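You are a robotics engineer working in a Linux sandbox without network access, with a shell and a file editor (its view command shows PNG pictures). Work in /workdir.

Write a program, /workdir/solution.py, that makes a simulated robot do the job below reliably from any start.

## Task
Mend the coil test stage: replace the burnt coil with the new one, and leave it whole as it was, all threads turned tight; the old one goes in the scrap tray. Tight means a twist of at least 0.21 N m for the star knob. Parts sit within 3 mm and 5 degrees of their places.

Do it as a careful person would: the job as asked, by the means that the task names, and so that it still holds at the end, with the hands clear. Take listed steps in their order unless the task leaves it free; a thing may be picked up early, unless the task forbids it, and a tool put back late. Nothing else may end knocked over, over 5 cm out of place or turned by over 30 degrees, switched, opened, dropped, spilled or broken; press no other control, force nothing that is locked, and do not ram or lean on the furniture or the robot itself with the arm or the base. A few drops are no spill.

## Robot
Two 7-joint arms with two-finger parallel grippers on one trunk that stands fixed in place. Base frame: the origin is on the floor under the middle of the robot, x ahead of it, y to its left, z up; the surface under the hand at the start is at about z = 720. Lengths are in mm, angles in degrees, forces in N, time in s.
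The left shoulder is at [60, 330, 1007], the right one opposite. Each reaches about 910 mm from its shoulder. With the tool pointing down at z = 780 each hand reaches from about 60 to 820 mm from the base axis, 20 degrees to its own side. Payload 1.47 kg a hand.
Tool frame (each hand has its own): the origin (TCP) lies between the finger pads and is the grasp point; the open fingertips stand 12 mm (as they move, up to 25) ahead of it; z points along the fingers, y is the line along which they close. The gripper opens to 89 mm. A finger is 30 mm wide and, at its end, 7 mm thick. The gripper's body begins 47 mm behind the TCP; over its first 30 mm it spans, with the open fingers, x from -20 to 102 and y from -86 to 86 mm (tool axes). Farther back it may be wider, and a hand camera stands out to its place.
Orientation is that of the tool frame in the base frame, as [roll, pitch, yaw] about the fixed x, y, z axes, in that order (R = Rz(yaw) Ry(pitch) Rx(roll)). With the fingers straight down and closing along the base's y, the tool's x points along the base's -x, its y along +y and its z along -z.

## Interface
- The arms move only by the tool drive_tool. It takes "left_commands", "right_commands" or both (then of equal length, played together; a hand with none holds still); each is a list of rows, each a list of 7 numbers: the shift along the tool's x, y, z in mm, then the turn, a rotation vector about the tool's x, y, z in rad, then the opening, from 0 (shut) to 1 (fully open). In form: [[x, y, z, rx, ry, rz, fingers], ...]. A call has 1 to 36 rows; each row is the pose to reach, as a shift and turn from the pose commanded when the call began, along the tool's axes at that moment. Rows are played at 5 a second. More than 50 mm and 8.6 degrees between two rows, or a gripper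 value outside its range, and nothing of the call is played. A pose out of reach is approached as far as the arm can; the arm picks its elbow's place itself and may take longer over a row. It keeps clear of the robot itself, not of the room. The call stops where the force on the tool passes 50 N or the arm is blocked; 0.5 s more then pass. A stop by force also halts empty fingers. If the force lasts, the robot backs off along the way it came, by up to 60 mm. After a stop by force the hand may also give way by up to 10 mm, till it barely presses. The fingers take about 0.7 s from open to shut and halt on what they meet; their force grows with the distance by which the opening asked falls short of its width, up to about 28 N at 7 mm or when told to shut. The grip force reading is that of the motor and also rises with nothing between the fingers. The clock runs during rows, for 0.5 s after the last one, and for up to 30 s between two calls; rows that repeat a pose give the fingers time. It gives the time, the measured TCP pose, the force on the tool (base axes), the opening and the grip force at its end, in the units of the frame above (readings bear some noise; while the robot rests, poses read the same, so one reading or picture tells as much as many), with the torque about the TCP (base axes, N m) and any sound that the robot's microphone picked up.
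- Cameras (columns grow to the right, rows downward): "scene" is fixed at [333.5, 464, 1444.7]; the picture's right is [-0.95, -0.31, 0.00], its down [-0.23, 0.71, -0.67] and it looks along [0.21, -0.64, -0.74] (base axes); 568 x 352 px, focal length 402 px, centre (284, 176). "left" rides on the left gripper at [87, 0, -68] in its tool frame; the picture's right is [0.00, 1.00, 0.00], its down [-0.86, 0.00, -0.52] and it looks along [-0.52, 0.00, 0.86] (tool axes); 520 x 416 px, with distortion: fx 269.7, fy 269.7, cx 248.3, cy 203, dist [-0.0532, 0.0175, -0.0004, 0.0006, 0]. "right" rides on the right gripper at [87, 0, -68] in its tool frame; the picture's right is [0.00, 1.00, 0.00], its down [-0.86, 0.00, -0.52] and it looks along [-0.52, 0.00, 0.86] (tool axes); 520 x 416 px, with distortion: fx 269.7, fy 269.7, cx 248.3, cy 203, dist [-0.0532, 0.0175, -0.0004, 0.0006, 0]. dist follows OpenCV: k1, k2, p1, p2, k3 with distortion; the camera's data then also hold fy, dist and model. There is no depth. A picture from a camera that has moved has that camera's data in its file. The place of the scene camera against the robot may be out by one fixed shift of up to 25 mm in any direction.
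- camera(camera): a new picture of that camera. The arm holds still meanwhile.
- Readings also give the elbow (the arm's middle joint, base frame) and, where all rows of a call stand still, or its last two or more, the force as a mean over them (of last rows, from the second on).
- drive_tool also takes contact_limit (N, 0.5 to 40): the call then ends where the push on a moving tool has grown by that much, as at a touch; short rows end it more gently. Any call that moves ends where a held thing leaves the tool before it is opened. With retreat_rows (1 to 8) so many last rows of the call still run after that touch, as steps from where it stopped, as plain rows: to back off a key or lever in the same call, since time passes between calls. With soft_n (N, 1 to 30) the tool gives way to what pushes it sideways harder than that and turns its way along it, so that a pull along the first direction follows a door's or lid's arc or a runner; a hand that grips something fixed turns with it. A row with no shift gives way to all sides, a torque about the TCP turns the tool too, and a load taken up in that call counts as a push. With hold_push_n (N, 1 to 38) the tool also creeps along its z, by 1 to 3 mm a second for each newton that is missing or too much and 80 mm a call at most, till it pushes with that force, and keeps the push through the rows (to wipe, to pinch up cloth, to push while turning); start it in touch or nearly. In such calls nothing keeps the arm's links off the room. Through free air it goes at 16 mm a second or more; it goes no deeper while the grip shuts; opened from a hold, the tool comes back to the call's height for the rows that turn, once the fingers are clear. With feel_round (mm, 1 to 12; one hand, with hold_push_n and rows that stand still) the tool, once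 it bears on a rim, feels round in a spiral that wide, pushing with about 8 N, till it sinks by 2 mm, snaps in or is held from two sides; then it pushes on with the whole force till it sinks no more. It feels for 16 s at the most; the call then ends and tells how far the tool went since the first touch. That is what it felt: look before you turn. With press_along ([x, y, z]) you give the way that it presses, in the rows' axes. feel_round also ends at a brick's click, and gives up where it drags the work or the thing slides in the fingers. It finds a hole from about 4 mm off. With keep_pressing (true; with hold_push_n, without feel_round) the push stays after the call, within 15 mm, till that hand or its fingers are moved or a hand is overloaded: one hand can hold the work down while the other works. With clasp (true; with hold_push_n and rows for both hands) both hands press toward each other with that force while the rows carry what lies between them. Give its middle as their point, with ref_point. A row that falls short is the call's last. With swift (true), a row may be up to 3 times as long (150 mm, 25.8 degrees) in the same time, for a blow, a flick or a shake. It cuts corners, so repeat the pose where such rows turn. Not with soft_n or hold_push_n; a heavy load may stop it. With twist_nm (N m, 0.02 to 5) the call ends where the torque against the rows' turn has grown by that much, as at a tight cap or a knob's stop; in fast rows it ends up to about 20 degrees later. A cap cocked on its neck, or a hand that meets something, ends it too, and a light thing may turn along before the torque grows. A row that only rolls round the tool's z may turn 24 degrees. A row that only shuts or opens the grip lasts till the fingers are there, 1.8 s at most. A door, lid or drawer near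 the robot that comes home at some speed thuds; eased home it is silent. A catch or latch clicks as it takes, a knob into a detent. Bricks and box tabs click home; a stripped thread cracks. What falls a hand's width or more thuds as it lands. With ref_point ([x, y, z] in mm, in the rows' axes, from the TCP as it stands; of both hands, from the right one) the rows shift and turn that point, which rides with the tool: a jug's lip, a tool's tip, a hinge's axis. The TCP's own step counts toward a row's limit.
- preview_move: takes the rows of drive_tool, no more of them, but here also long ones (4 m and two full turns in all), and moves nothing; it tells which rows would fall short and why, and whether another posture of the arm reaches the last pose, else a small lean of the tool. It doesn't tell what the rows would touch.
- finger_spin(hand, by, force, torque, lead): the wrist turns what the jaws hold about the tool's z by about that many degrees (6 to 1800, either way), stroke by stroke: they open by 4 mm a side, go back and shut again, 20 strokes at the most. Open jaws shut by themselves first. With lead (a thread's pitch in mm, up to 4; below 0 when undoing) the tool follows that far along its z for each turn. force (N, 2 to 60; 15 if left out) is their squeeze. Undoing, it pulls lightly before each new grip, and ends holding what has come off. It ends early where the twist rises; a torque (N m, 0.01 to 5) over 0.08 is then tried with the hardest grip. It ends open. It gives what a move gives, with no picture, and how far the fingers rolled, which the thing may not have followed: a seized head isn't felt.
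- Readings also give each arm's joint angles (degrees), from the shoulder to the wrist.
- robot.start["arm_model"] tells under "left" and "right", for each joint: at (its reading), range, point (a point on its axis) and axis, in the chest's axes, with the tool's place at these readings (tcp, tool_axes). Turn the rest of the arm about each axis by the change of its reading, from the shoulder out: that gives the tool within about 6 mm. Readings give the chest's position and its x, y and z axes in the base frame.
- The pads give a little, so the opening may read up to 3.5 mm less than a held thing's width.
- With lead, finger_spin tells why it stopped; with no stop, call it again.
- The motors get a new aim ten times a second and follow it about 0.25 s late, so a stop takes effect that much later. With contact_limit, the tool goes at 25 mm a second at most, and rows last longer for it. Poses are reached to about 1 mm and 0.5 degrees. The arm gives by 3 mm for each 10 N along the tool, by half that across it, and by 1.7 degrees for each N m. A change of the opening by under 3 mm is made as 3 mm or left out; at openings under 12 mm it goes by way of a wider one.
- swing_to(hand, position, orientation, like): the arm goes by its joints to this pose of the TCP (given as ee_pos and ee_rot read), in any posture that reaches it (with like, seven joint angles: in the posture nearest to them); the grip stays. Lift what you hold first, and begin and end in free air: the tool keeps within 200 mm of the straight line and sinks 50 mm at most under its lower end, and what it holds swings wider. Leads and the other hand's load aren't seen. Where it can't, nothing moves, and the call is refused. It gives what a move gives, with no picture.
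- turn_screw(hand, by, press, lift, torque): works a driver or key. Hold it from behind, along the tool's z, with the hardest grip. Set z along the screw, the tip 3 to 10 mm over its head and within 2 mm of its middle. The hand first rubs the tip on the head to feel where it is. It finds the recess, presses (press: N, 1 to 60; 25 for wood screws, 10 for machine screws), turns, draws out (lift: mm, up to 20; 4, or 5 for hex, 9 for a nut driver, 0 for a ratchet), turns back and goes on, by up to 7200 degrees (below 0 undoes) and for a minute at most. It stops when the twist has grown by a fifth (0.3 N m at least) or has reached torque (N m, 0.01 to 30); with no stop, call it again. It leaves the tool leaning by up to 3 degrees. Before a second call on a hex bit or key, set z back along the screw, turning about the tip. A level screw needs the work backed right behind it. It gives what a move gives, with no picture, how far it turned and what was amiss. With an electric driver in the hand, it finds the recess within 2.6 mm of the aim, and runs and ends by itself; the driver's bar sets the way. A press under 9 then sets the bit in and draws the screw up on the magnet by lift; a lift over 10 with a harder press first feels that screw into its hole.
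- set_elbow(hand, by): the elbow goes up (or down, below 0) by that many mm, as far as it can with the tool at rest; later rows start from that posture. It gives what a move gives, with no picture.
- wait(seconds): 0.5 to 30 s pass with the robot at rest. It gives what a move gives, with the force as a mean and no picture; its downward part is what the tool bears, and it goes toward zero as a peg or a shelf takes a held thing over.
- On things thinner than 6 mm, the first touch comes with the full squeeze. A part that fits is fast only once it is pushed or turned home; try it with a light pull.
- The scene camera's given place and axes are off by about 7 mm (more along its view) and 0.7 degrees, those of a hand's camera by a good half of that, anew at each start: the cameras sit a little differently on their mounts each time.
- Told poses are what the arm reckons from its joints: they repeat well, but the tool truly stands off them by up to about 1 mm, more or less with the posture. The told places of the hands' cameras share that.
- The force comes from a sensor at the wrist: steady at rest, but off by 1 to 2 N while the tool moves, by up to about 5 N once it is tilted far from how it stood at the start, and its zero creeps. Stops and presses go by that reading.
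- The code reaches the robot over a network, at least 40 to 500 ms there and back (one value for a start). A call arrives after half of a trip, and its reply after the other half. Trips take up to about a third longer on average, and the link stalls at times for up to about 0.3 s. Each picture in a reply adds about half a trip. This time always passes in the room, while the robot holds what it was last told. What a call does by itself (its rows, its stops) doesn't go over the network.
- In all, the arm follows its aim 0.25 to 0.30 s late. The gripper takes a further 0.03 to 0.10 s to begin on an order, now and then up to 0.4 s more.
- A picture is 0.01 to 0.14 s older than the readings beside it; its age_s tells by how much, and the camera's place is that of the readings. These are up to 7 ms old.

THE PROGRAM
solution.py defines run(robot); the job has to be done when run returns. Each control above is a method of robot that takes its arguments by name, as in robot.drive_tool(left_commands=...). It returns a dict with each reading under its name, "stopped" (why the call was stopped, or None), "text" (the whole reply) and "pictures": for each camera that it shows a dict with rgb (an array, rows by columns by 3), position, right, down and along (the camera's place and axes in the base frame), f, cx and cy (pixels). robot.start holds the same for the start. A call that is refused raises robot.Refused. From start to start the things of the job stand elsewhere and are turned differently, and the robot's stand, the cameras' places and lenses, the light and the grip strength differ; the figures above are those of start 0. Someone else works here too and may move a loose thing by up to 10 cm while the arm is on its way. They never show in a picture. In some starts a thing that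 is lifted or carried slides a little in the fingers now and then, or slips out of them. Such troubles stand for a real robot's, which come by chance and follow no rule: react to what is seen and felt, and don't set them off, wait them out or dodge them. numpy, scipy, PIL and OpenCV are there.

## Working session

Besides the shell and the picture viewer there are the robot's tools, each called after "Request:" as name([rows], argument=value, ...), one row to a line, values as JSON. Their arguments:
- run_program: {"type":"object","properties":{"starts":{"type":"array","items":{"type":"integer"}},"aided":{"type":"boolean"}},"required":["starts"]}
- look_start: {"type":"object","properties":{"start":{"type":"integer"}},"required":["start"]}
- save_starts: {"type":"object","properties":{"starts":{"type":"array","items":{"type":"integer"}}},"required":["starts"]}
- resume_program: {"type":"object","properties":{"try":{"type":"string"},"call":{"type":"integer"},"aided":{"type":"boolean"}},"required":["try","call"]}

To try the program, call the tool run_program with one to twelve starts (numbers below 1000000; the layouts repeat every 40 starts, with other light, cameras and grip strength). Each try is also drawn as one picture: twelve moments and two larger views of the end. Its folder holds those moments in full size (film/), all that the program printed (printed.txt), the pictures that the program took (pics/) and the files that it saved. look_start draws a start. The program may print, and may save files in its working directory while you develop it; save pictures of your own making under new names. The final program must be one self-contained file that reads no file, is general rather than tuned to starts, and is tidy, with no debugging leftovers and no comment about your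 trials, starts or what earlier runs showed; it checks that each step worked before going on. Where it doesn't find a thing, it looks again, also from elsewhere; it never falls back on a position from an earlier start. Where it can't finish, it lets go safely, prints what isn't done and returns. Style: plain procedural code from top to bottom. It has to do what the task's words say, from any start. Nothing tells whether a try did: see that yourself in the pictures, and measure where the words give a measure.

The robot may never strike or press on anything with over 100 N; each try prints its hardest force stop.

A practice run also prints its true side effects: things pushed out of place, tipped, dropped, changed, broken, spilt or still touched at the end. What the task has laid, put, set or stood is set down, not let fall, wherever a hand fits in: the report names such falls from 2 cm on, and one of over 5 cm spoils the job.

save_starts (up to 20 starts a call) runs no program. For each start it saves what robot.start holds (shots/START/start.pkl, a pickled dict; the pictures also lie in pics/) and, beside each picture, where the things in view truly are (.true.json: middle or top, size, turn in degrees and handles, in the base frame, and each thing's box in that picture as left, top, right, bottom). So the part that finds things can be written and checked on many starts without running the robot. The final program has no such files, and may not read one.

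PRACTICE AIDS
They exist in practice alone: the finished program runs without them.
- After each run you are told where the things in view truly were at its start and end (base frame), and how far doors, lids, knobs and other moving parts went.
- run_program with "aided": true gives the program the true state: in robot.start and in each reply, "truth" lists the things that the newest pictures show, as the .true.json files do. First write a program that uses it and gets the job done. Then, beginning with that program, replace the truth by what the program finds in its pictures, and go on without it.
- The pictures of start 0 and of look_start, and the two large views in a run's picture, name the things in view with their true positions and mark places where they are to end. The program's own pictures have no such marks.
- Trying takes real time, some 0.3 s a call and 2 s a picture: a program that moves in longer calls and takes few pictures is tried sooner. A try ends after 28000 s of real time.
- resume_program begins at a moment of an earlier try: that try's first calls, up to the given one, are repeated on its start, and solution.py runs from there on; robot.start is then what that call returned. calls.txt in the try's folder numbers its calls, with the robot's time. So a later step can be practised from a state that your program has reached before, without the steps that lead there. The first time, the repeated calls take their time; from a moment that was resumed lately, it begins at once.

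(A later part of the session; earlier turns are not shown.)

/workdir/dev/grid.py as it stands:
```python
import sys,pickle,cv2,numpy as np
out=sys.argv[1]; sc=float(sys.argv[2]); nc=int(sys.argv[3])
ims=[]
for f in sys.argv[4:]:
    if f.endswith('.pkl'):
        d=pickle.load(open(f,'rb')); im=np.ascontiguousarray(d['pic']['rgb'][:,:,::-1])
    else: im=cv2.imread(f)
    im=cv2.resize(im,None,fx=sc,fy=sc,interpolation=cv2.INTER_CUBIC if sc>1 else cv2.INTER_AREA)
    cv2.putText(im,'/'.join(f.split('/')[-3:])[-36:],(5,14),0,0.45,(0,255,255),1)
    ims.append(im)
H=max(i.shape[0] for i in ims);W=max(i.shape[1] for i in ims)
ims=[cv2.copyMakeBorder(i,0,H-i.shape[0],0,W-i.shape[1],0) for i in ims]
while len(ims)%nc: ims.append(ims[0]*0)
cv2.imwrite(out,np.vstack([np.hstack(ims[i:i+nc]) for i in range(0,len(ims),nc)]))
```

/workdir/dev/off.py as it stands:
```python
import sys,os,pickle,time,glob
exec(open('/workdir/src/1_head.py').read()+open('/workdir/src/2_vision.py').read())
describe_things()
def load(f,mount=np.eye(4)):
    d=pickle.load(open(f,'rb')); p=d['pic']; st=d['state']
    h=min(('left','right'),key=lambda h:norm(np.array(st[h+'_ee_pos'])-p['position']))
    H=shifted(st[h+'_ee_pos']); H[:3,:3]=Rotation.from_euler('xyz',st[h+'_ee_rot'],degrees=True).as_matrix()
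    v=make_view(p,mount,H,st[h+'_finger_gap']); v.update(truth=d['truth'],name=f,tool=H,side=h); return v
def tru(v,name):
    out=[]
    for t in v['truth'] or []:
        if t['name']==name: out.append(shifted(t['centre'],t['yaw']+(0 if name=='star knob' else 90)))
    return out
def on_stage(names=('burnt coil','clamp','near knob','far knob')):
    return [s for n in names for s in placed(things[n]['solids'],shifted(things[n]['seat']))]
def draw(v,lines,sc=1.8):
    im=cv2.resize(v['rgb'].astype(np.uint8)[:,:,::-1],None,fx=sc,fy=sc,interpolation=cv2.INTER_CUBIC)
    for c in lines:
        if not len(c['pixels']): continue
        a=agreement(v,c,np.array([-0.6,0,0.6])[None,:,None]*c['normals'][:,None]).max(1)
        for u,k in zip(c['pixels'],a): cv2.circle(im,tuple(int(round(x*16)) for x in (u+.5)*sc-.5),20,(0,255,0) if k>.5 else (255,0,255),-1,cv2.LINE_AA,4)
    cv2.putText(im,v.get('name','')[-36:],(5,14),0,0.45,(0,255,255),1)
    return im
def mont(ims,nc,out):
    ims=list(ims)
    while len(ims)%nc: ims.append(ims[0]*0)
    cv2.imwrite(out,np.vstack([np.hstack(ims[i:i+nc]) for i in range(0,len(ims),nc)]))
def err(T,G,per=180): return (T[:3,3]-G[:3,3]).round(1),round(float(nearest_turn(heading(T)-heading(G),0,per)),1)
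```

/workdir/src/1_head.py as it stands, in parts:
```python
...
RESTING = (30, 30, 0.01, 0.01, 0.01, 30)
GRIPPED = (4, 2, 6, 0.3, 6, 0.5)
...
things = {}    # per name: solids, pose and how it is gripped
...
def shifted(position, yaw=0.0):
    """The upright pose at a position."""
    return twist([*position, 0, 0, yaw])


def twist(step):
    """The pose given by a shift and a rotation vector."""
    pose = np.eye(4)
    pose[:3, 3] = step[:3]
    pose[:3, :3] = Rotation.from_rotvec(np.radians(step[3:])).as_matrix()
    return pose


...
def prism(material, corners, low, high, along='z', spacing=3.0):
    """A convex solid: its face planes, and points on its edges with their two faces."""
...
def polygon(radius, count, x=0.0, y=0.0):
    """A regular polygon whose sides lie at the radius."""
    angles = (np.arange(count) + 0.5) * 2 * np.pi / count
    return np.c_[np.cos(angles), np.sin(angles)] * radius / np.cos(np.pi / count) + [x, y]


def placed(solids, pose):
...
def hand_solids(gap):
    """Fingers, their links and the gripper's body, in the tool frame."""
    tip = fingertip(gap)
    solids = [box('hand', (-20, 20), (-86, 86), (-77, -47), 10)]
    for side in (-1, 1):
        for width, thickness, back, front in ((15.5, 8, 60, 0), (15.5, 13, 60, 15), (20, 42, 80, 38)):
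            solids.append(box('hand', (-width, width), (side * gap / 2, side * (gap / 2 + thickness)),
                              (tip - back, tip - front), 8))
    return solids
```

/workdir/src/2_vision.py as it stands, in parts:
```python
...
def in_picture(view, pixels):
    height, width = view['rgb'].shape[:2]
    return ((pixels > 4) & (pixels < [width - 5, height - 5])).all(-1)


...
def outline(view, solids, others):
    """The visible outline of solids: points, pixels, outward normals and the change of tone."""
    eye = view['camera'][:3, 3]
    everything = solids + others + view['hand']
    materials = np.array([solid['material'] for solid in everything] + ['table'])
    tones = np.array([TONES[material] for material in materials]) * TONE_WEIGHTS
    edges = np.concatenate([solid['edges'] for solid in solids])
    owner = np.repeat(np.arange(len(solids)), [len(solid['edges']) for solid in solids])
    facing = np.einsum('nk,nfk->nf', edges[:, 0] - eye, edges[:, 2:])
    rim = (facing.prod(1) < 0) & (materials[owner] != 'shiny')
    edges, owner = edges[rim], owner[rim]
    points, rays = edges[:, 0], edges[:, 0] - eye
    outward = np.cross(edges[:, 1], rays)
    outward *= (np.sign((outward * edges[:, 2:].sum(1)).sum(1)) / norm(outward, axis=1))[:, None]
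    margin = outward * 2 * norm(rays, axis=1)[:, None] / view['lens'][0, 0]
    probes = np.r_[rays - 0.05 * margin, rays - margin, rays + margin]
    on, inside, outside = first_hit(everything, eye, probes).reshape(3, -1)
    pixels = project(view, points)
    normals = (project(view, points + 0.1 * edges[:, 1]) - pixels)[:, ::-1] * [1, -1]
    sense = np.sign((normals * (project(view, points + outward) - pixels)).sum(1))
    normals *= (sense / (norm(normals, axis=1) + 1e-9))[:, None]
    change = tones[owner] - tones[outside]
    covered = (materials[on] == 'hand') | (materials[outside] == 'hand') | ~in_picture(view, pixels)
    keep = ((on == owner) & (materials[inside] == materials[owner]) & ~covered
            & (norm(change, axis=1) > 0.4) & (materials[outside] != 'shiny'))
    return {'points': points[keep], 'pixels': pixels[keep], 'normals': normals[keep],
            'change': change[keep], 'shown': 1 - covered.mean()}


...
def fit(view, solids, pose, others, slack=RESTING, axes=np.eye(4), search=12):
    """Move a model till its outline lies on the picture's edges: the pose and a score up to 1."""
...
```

View /workdir/dev/a.png

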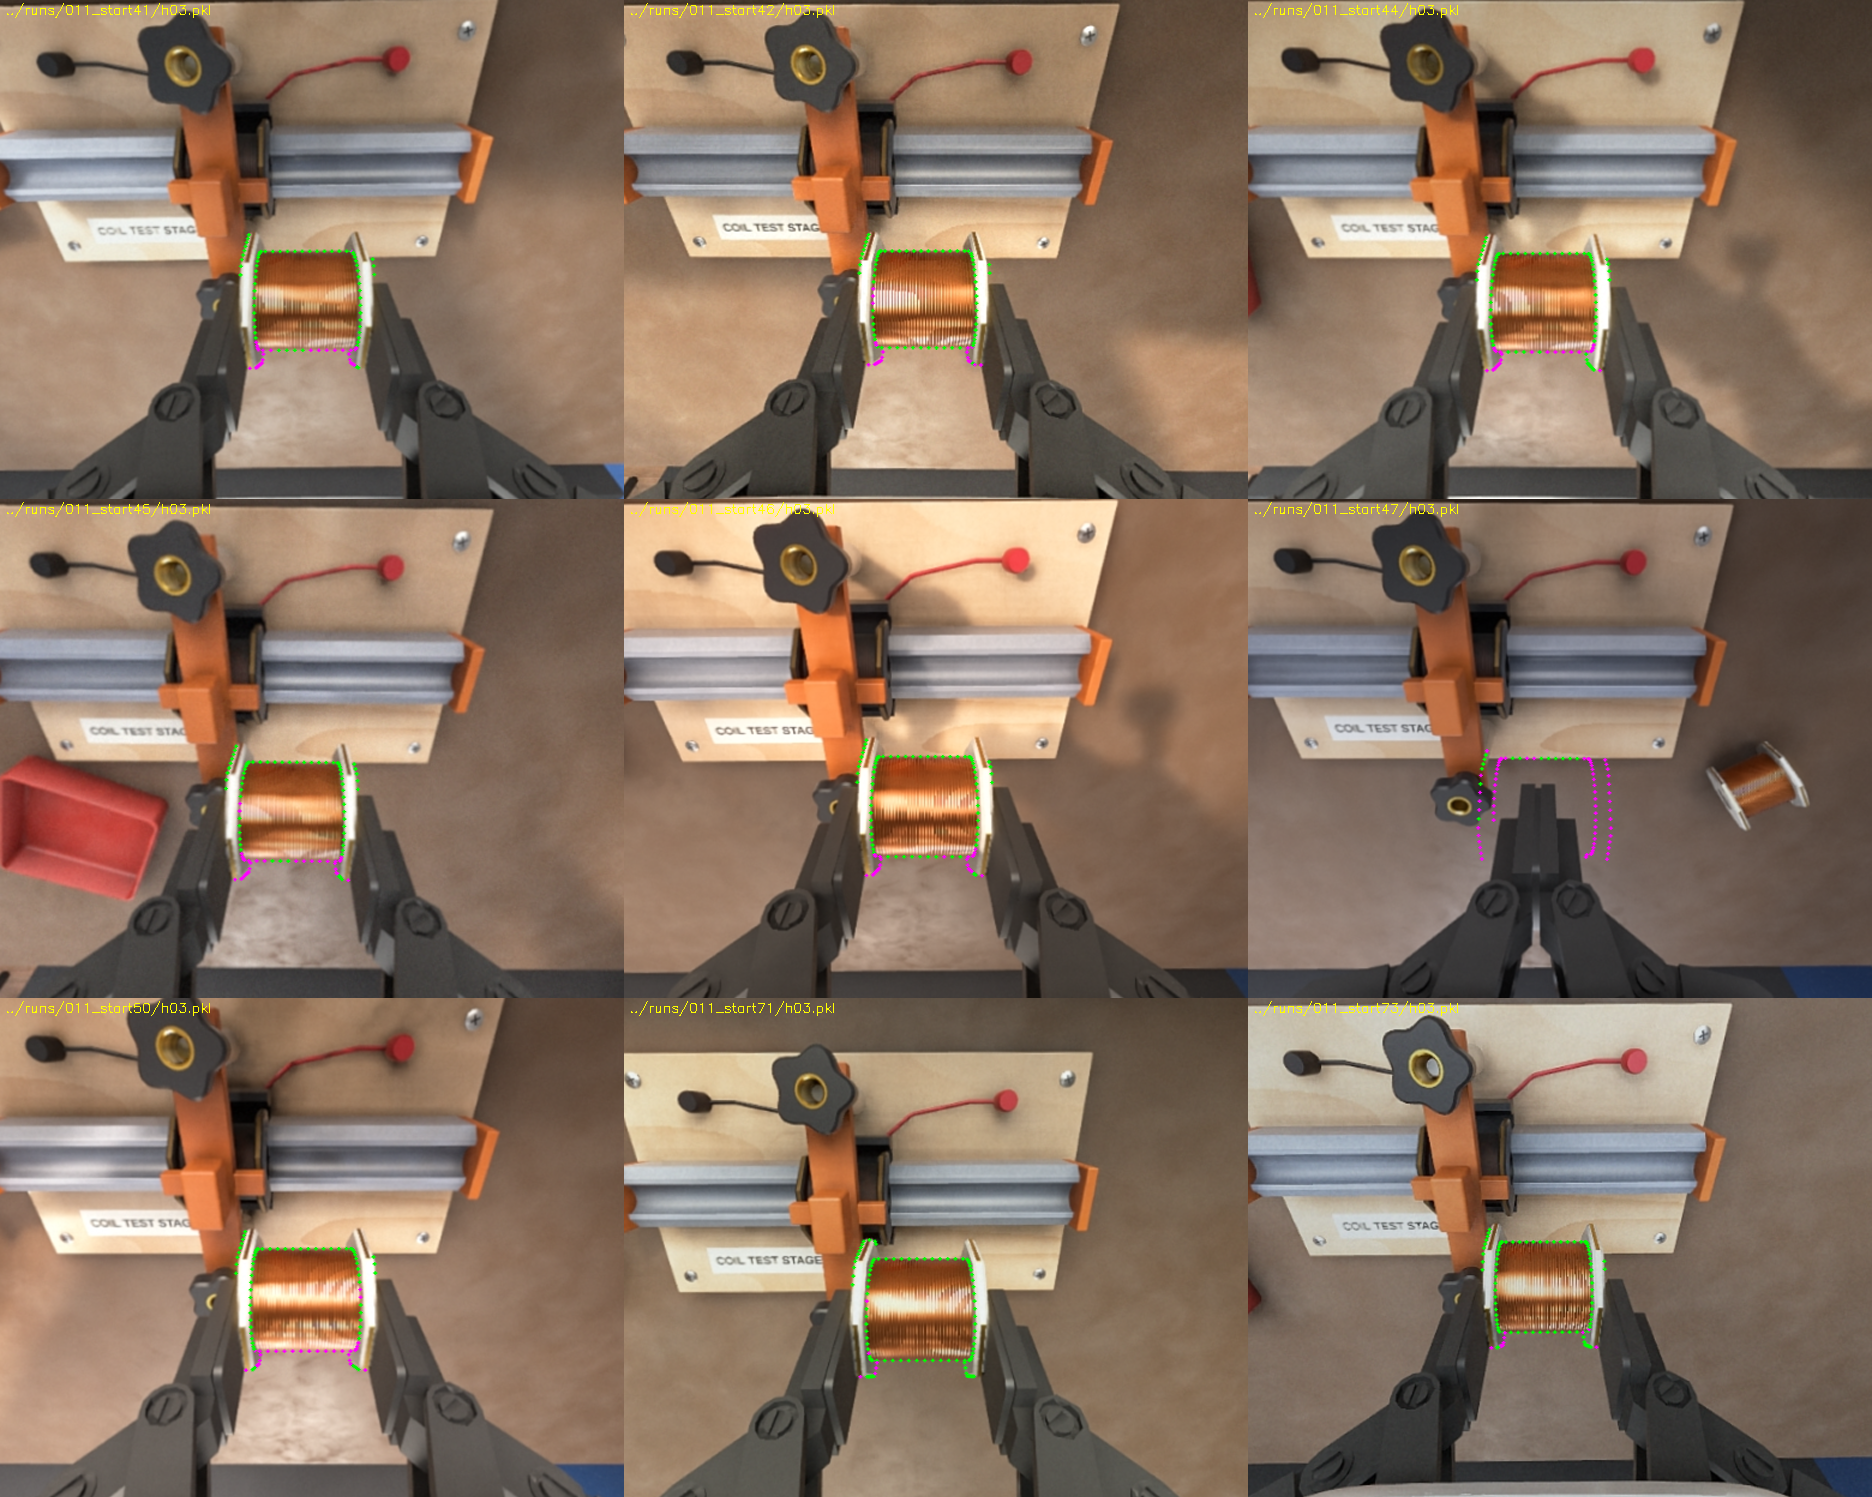

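```bash
cd /workdir/dev; cat > t3.py <<'EOF'
from off import *
M=pickle.load(open('mounts.pkl','rb'))
ims=[]
for s,n in ((41,'h02'),(42,'h02'),(45,'h03')):
    v=load(f'../runs/011_start{s}/{n}.pkl',M[s,'right']); g=tru(v,'new coil')[0]
    P,sc=fit(v,things['new coil']['solids'],g,[],GRIPPED,v['tool'])
    im=draw(v,[outline(v,placed(things['new coil']['solids'],P),[])],4.5); ims.append(im[4*195:4*195+680,4*205:4*205+620])
m=twist([0.23,-0.89,-1.36,-0.57,0.27,0.03]); ST=shifted([615,-100,720])
for n,name,tn in (('held0','near knob','star knob'),('clamp3','clamp','coil clamp'),('coil3','burnt coil','burnt coil'),('put0','near knob','star knob'),('put2','clamp','coil clamp'),('put3','burnt coil','burnt coil')):
    v=load(f'../runs/007_start0/{n}.pkl',m); g=min(tru(v,tn),key=lambda g:norm(g[:3,3]-v['tool'][:3,3]))
    others=placed(things['stage']['solids'],ST)
    for nn,tnn in (('near knob','star knob'),('clamp','coil clamp'),('burnt coil','burnt coil'),('new coil','new coil')):
        for q in tru(v,tnn):
            if norm(q-g)>1: others+=placed(things[nn]['solids'],q)
    for q in tru(v,'scrap tray'): q[2,3]=720; others+=placed(things['tray']['solids'],q)
    P,sc=fit(v,things[name]['solids'],g,others,RESTING if 'put' in n else GRIPPED,np.eye(4) if 'put' in n else v['tool'])
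    print(n,err(P,g),sc)
    im=draw(v,[outline(v,placed(things[name]['solids'],P),others)],2.4); ims.append(im[230:910,290:910])
mont(ims,3,'a.png')
EOF
python3 t3.py
```

```text
held0 (array([ 0.7,  0.1, -0. ]), -0.0) 0.9903838836231481
clamp3 (array([1.4, 0.3, 0.5]), 0.1) 0.8035893422881142
coil3 (array([-0.1,  0.2, -0.5]), 0.0) 0.9353503912989292
put0 (array([ 1. ,  0.2, -0. ]), -0.1) 0.9938914483084684
put2 (array([ 0.5, -0.2,  0. ]), -0.1) 0.84891301752318
put3 (array([ 0. ,  0.9, -0. ]), -0.2) 0.7803468315442689
```

View /workdir/dev/a.png

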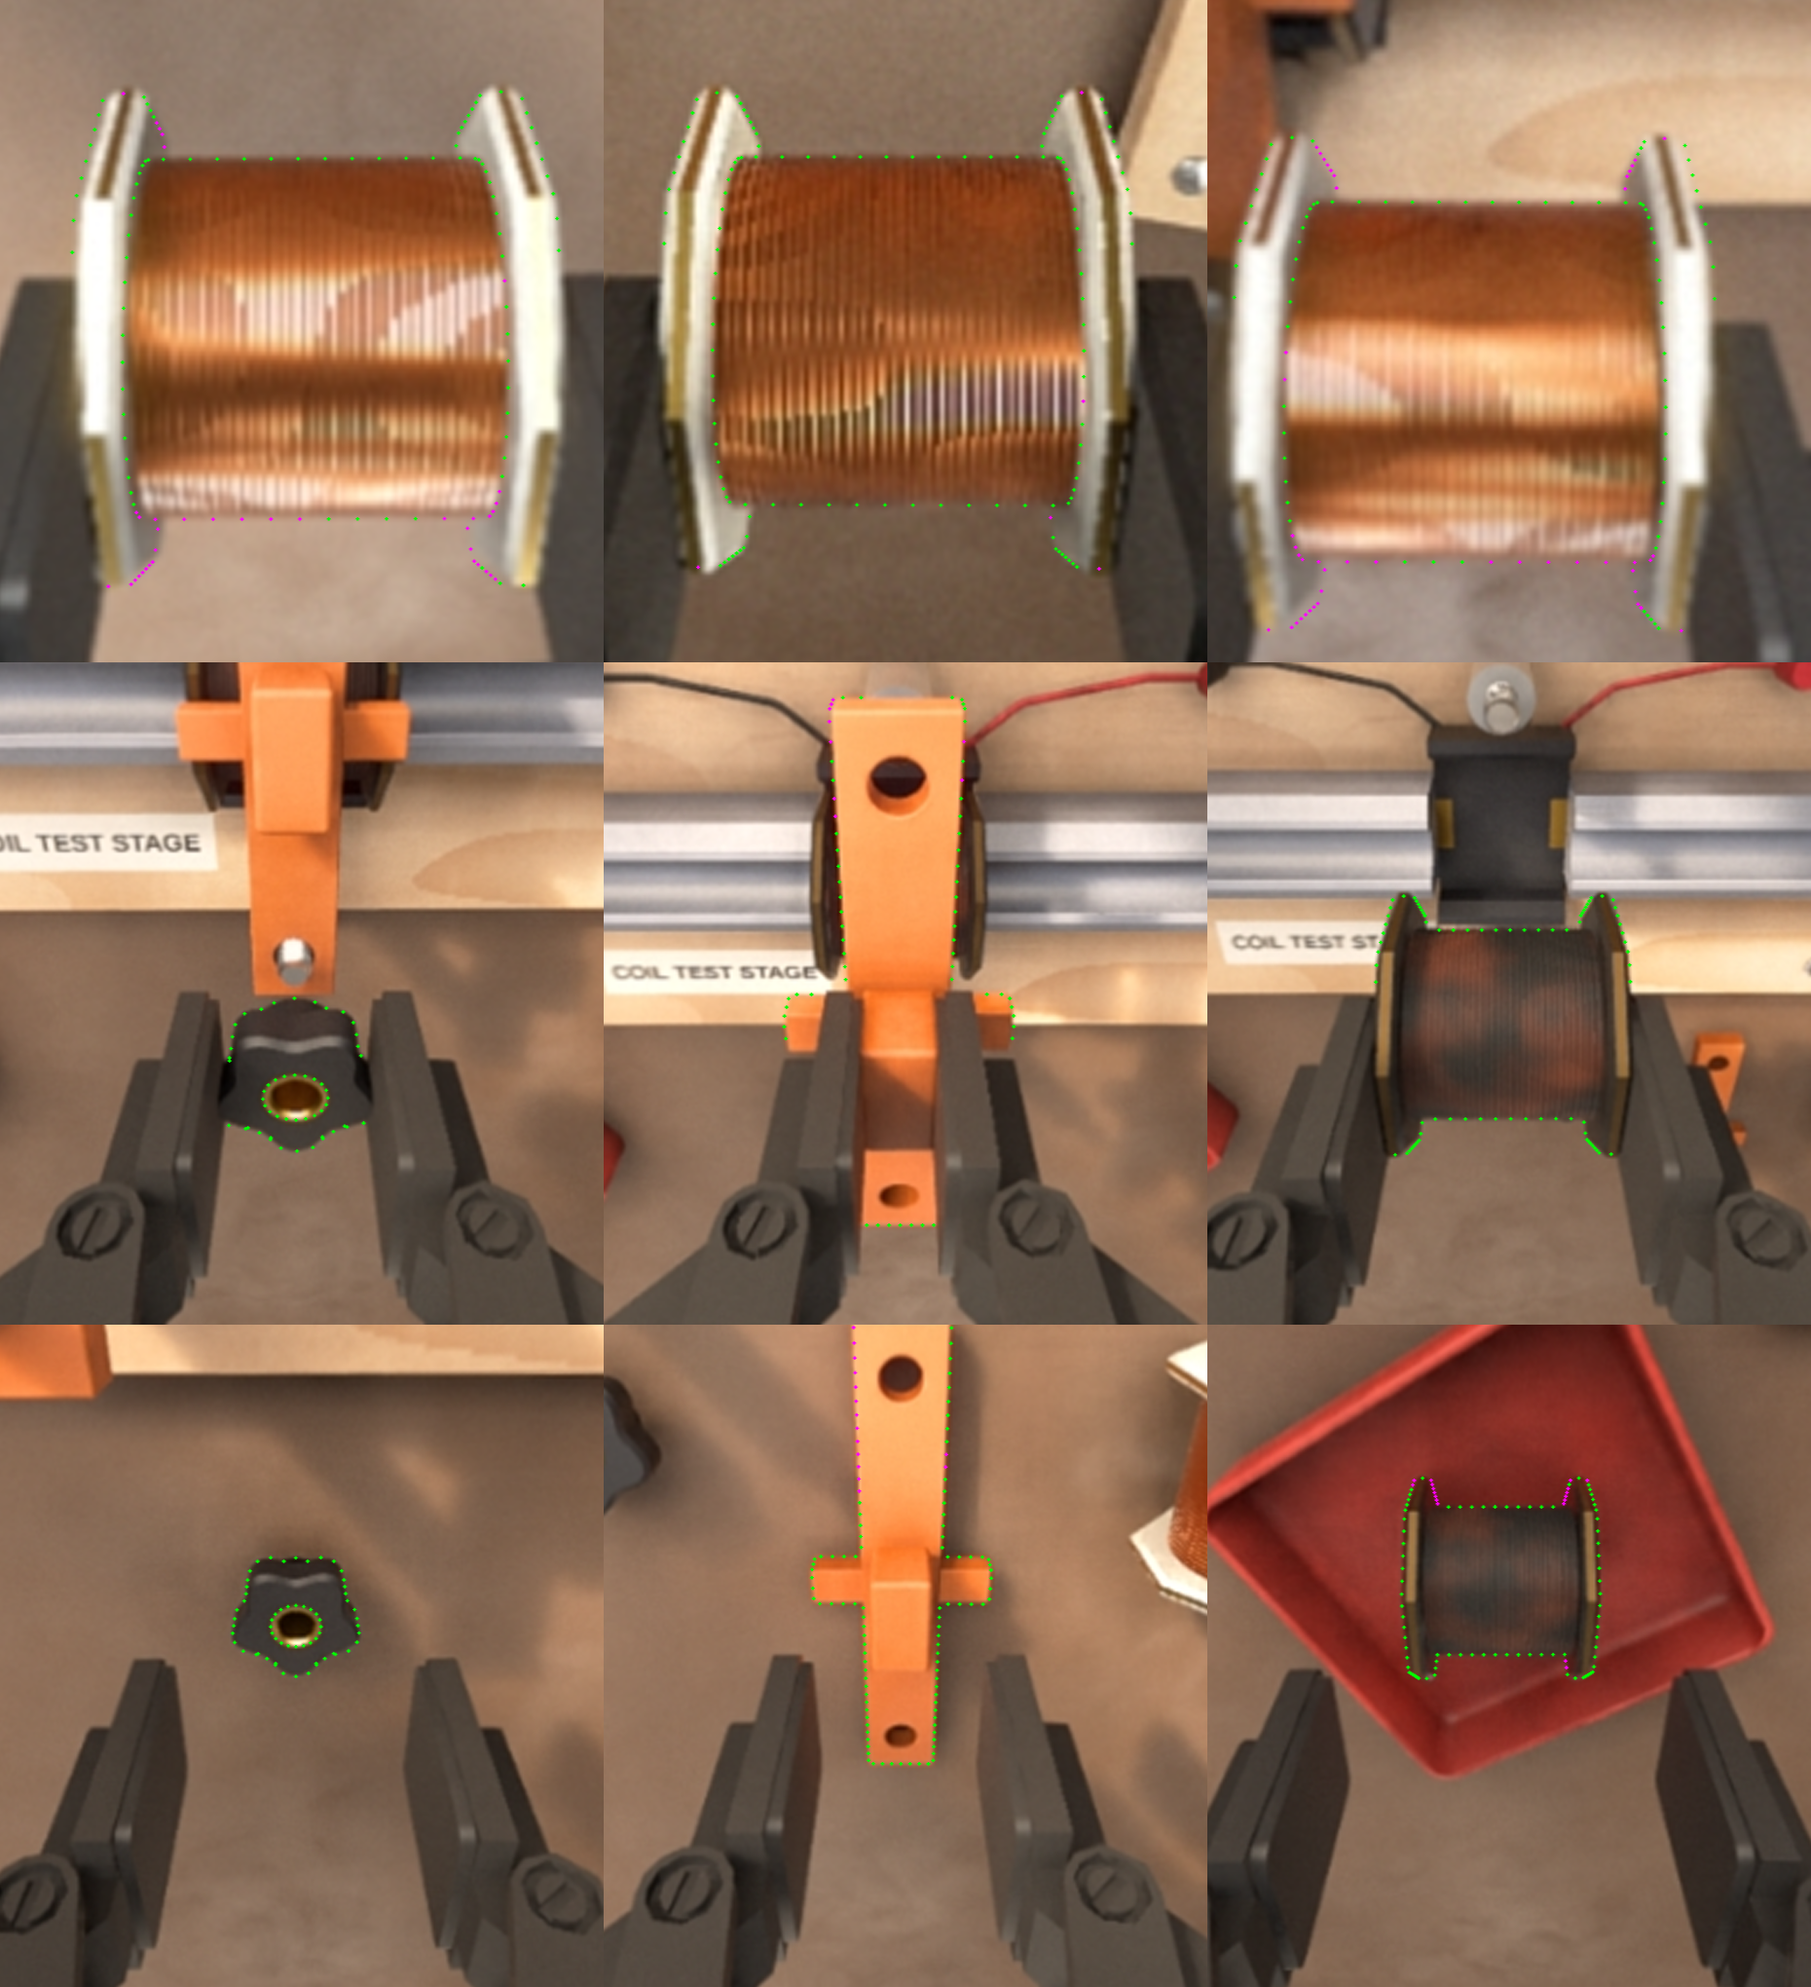

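```bash
cd /workdir/dev; python3 - <<'EOF'
import re
p='/workdir/src/2_vision.py'; s=open(p).read()
s=s.replace("covered = (materials[on] == 'hand') | (materials[outside] == 'hand') | ~in_picture(view, pixels)","covered = (materials[on] == 'hand') | ~in_picture(view, pixels)")
open(p,'w').write(s)
p='/workdir/src/1_head.py'; s=open(p).read()
s=s.replace("(side * gap / 2, side * (gap / 2 + thickness))","(side * (gap / 2 + 0.7), side * (gap / 2 + thickness))")
open(p,'w').write(s)
EOF
cat > t4.py <<'EOF'
from off import *
M=pickle.load(open('mounts.pkl','rb'))
loose=on_stage()
data=[]
for s in (41,42,45,46,50,71):
    R=f'../runs/011_start{s}/'; m=M[s,'right']
    G=tru(load(R+'cal_right1.pkl'),'coil clamp')[0]; G[2,3]=720
    data.append((s,load(R+'coil1.pkl',m),[load(R+n+'.pkl',m) for n in 'h0 h01 h02 h03 h04'.split()],placed(things['stage']['solids']+loose,G)))
for inner,wr,outer,fl in ((18,19.1,22,24.6),(18.3,19,21.9,24.6),(18.6,19,21.9,24.6),(18.3,19,21.7,24.8)):
  coil=[prism('copper', polygon(wr, 24), -inner, inner, 'y')]+[prism('white', polygon(fl, 8), side * inner, side * outer, 'y') for side in (-1, 1)]
  E=[]
  for s,v1,V,others in data:
    P,sc=fit(v1,coil,tru(v1,'new coil')[0],[])
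    rel=inv(V[0]['tool'])@P; out=[s]
    for v in V:
        Q,sc=fit(v,coil,v['tool']@rel,others,GRIPPED,v['tool'])
        e=(inv(v['tool'])@Q)[:3,3]-rel[:3,3]; E.append([*e,np.degrees(np.arcsin(Q[2,0]))]); out+=[e.round(1),'%.2f'%sc]
    if inner==18.3 and outer==21.9: print(*out)
  print(inner,wr,outer,fl,np.mean(E,0).round(2),np.std(E,0).round(2))
EOF
python3 t4.py
```

```text
18 19.1 22 24.6 [-0.01 -0.24 -0.17  0.19] [0.64 0.71 0.69 0.82]
41 [ 0.5 -0.8 -1. ] 0.77 [ 0.5 -0.1 -1.1] 0.73 [ 0.6 -0.7 -0.8] 0.75 [ 0.8 -0.1 -1.3] 0.70 [ 0.6 -0.8 -0.9] 0.74
42 [-0.5 -0.1  0.4] 0.85 [-0.2  0.1 -0.3] 0.85 [-0.3 -0.5  0.6] 0.87 [ 0.6  0.5 -1.5] 0.76 [0.4 0.2 0. ] 0.86
45 [ 0.2  0.5 -1. ] 0.79 [ 0.8  1.2 -0.8] 0.76 [ 0.3  0.6 -0.3] 0.79 [-0.2  0.3  0. ] 0.76 [ 0.8  0.4 -0.9] 0.78
46 [-1.  -0.6  0.3] 0.86 [-0.8 -0.4  0.5] 0.84 [-1.  -0.8  1.2] 0.87 [-1.5 -0.2  0.3] 0.74 [-1.6 -0.8  1. ] 0.89
50 [-0.4  0.2 -0.4] 0.75 [0.  0.2 0.1] 0.71 [0.2 0.1 0.3] 0.75 [-0.5  0.3  0.4] 0.73 [0.2 0.2 0.2] 0.74
71 [-0.3 -1.1  0.2] 0.86 [-0.1 -1.3  0.4] 0.88 [ 0.6 -1.4 -0.4] 0.91 [ 0.4 -1.6 -0.8] 0.87 [ 0.1 -1.4  0.2] 0.91
18.3 19 21.9 24.6 [-0.02 -0.27 -0.18 -0.06] [0.65 0.68 0.69 0.89]
18.6 19 21.9 24.6 [-0.24 -0.26  0.2  -0.07] [0.74 0.66 0.77 0.98]
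18.3 19 21.7 24.8 [ 0.15 -0.26 -0.39  0.  ] [0.75 0.68 0.78 0.82]
```

```bash
cd /workdir/dev; cat > t5.py <<'EOF'
from off import *
M=pickle.load(open('mounts.pkl','rb'))
for s in (41,45):
  for n in 'h0 h01 h02 h03 h04 h11 h12'.split():
    v=load(f'../runs/011_start{s}/{n}.pkl',M[s,'right']); Q,sc=fit(v,things['new coil']['solids'],tru(v,'new coil')[0],[],GRIPPED,v['tool'])
    print(n,(inv(v['tool'])@v['told'])[:3,3].round(2),(inv(v['camera'])@Q)[:3,3].round(2))
EOF
python3 t5.py; head -30 ../runs/011_start41/calls.txt; cat ../runs/011_start47/printed.txt | tail -20;  python3 grid.py a.png 1.6 2 ../shots/{0,3,12,21}/pics/*scene.png
```

```text
h0 [ 86.5    0.48 -67.81] [  2.43  22.27 130.46]
h01 [ 86.44   1.32 -67.81] [  2.45  22.25 130.25]
h02 [ 86.74   0.6  -67.81] [  2.49  22.23 130.46]
h03 [ 86.2    0.88 -67.3 ] [  2.87  22.27 130.45]
h04 [ 86.76   0.46 -67.6 ] [  2.36  22.2  130.02]
h11 [ 86.43   0.64 -67.35] [  2.56  21.89 131.99]
h12 [ 87.05   0.96 -67.4 ] [  2.56  21.87 132.12]
h0 [ 85.73   0.23 -67.75] [ -2.54  27.33 132.25]
h01 [ 86.16   0.8  -67.55] [ -2.43  27.13 131.74]
h02 [ 85.81   0.27 -67.6 ] [ -2.54  27.03 132.48]
h03 [ 85.28  -0.45 -66.45] [ -2.28  27.02 131.02]
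h04 [ 86.3    0.16 -68.1 ] [ -2.55  27.03 132.48]
h11 [ 86.18   0.4  -67.65] [ -2.51  26.16 131.36]
h12 [ 85.91   0.56 -67.65] [ -2.55  26.1  131.4 ]
1 2.0 s swing_to
2 4.1 s swing_to
3 4.3 s camera
4 4.8 s camera
5 6.7 s drive_tool
6 9.4 s drive_tool
7 9.7 s camera
8 14.0 s drive_tool
9 14.3 s camera
10 16.0 s drive_tool
11 16.2 s camera
12 19.0 s drive_tool
13 19.2 s camera
14 22.1 s drive_tool
15 22.4 s camera
16 24.9 s drive_tool
17 28.4 s drive_tool
18 28.7 s camera
19 33.0 s drive_tool
20 33.3 s camera
21 35.0 s drive_tool
22 35.3 s camera
23 38.0 s drive_tool
24 38.3 s camera
25 41.5 s drive_tool
26 41.7 s camera
27 43.6 s drive_tool
28 43.9 s camera
29 46.0 s drive_tool
30 47.6 s drive_tool
home t=1.8 [469.8, 219.5, 1010.1] y/l 11.8 -0.1 F [0.2, 0.3, -0.1] T [-0.04, 0.03, 0.0] gap 88.7 [35, -10, -18, 120, -4, 70, -150] 
home t=3.9 [469.8, -220.3, 1009.8] y/l -12.0 -0.1 F [0.2, 0.0, -0.1] T [0.01, 0.03, -0.02] gap 88.7 [23, -10, -7, 121, -1, 70, -152] 
cal t=17.1 [650.0, -40.4, 880.3] y/l 232.7 -12.1 F [-0.1, 0.4, -0.1] T [-0.06, -0.01, -0.01] gap 88.7 [57, 62, -48, 50, 30, 78, 76] 
cal t=33.9 [665.4, -49.5, 881.4] y/l -239.9 -12.1 F [-0.2, 0.0, 0.6] T [0.03, -0.02, 0.0] gap 88.7 [56, 53, -46, 68, 25, 70, 75] 
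h0 t=41 gap 44.1 (array([ 0.5,  0.2, 31.4]), [566.0, -257.0, 745.0], 111.0, 0) 
h01 t=43 gap 18.4 (array([ 7.3, -6.2, 56.6]), [571.0, -249.0, 745.0], 124.0, 0) stopped in row 3 (right hand): the held thing left the tool; the commanded pose is now the measured one
h02 t=44 gap 0.0 (array([ 7.5, -6.1, 60.9]), [571.0, -249.0, 745.0], 124.0, 0) stopped in row 1 (right hand): the held thing left the tool; the commanded pose is now the measured one
h03 t=46 gap 0.0 (array([-63.1, 158.9, 121.8]), [571.0, -249.0, 745.0], 124.0, 0) 
h04 t=48 gap 0.0 (array([  7. ,  -6. , 120.2]), [571.0, -249.0, 745.0], 124.0, 0) 
real 42
```

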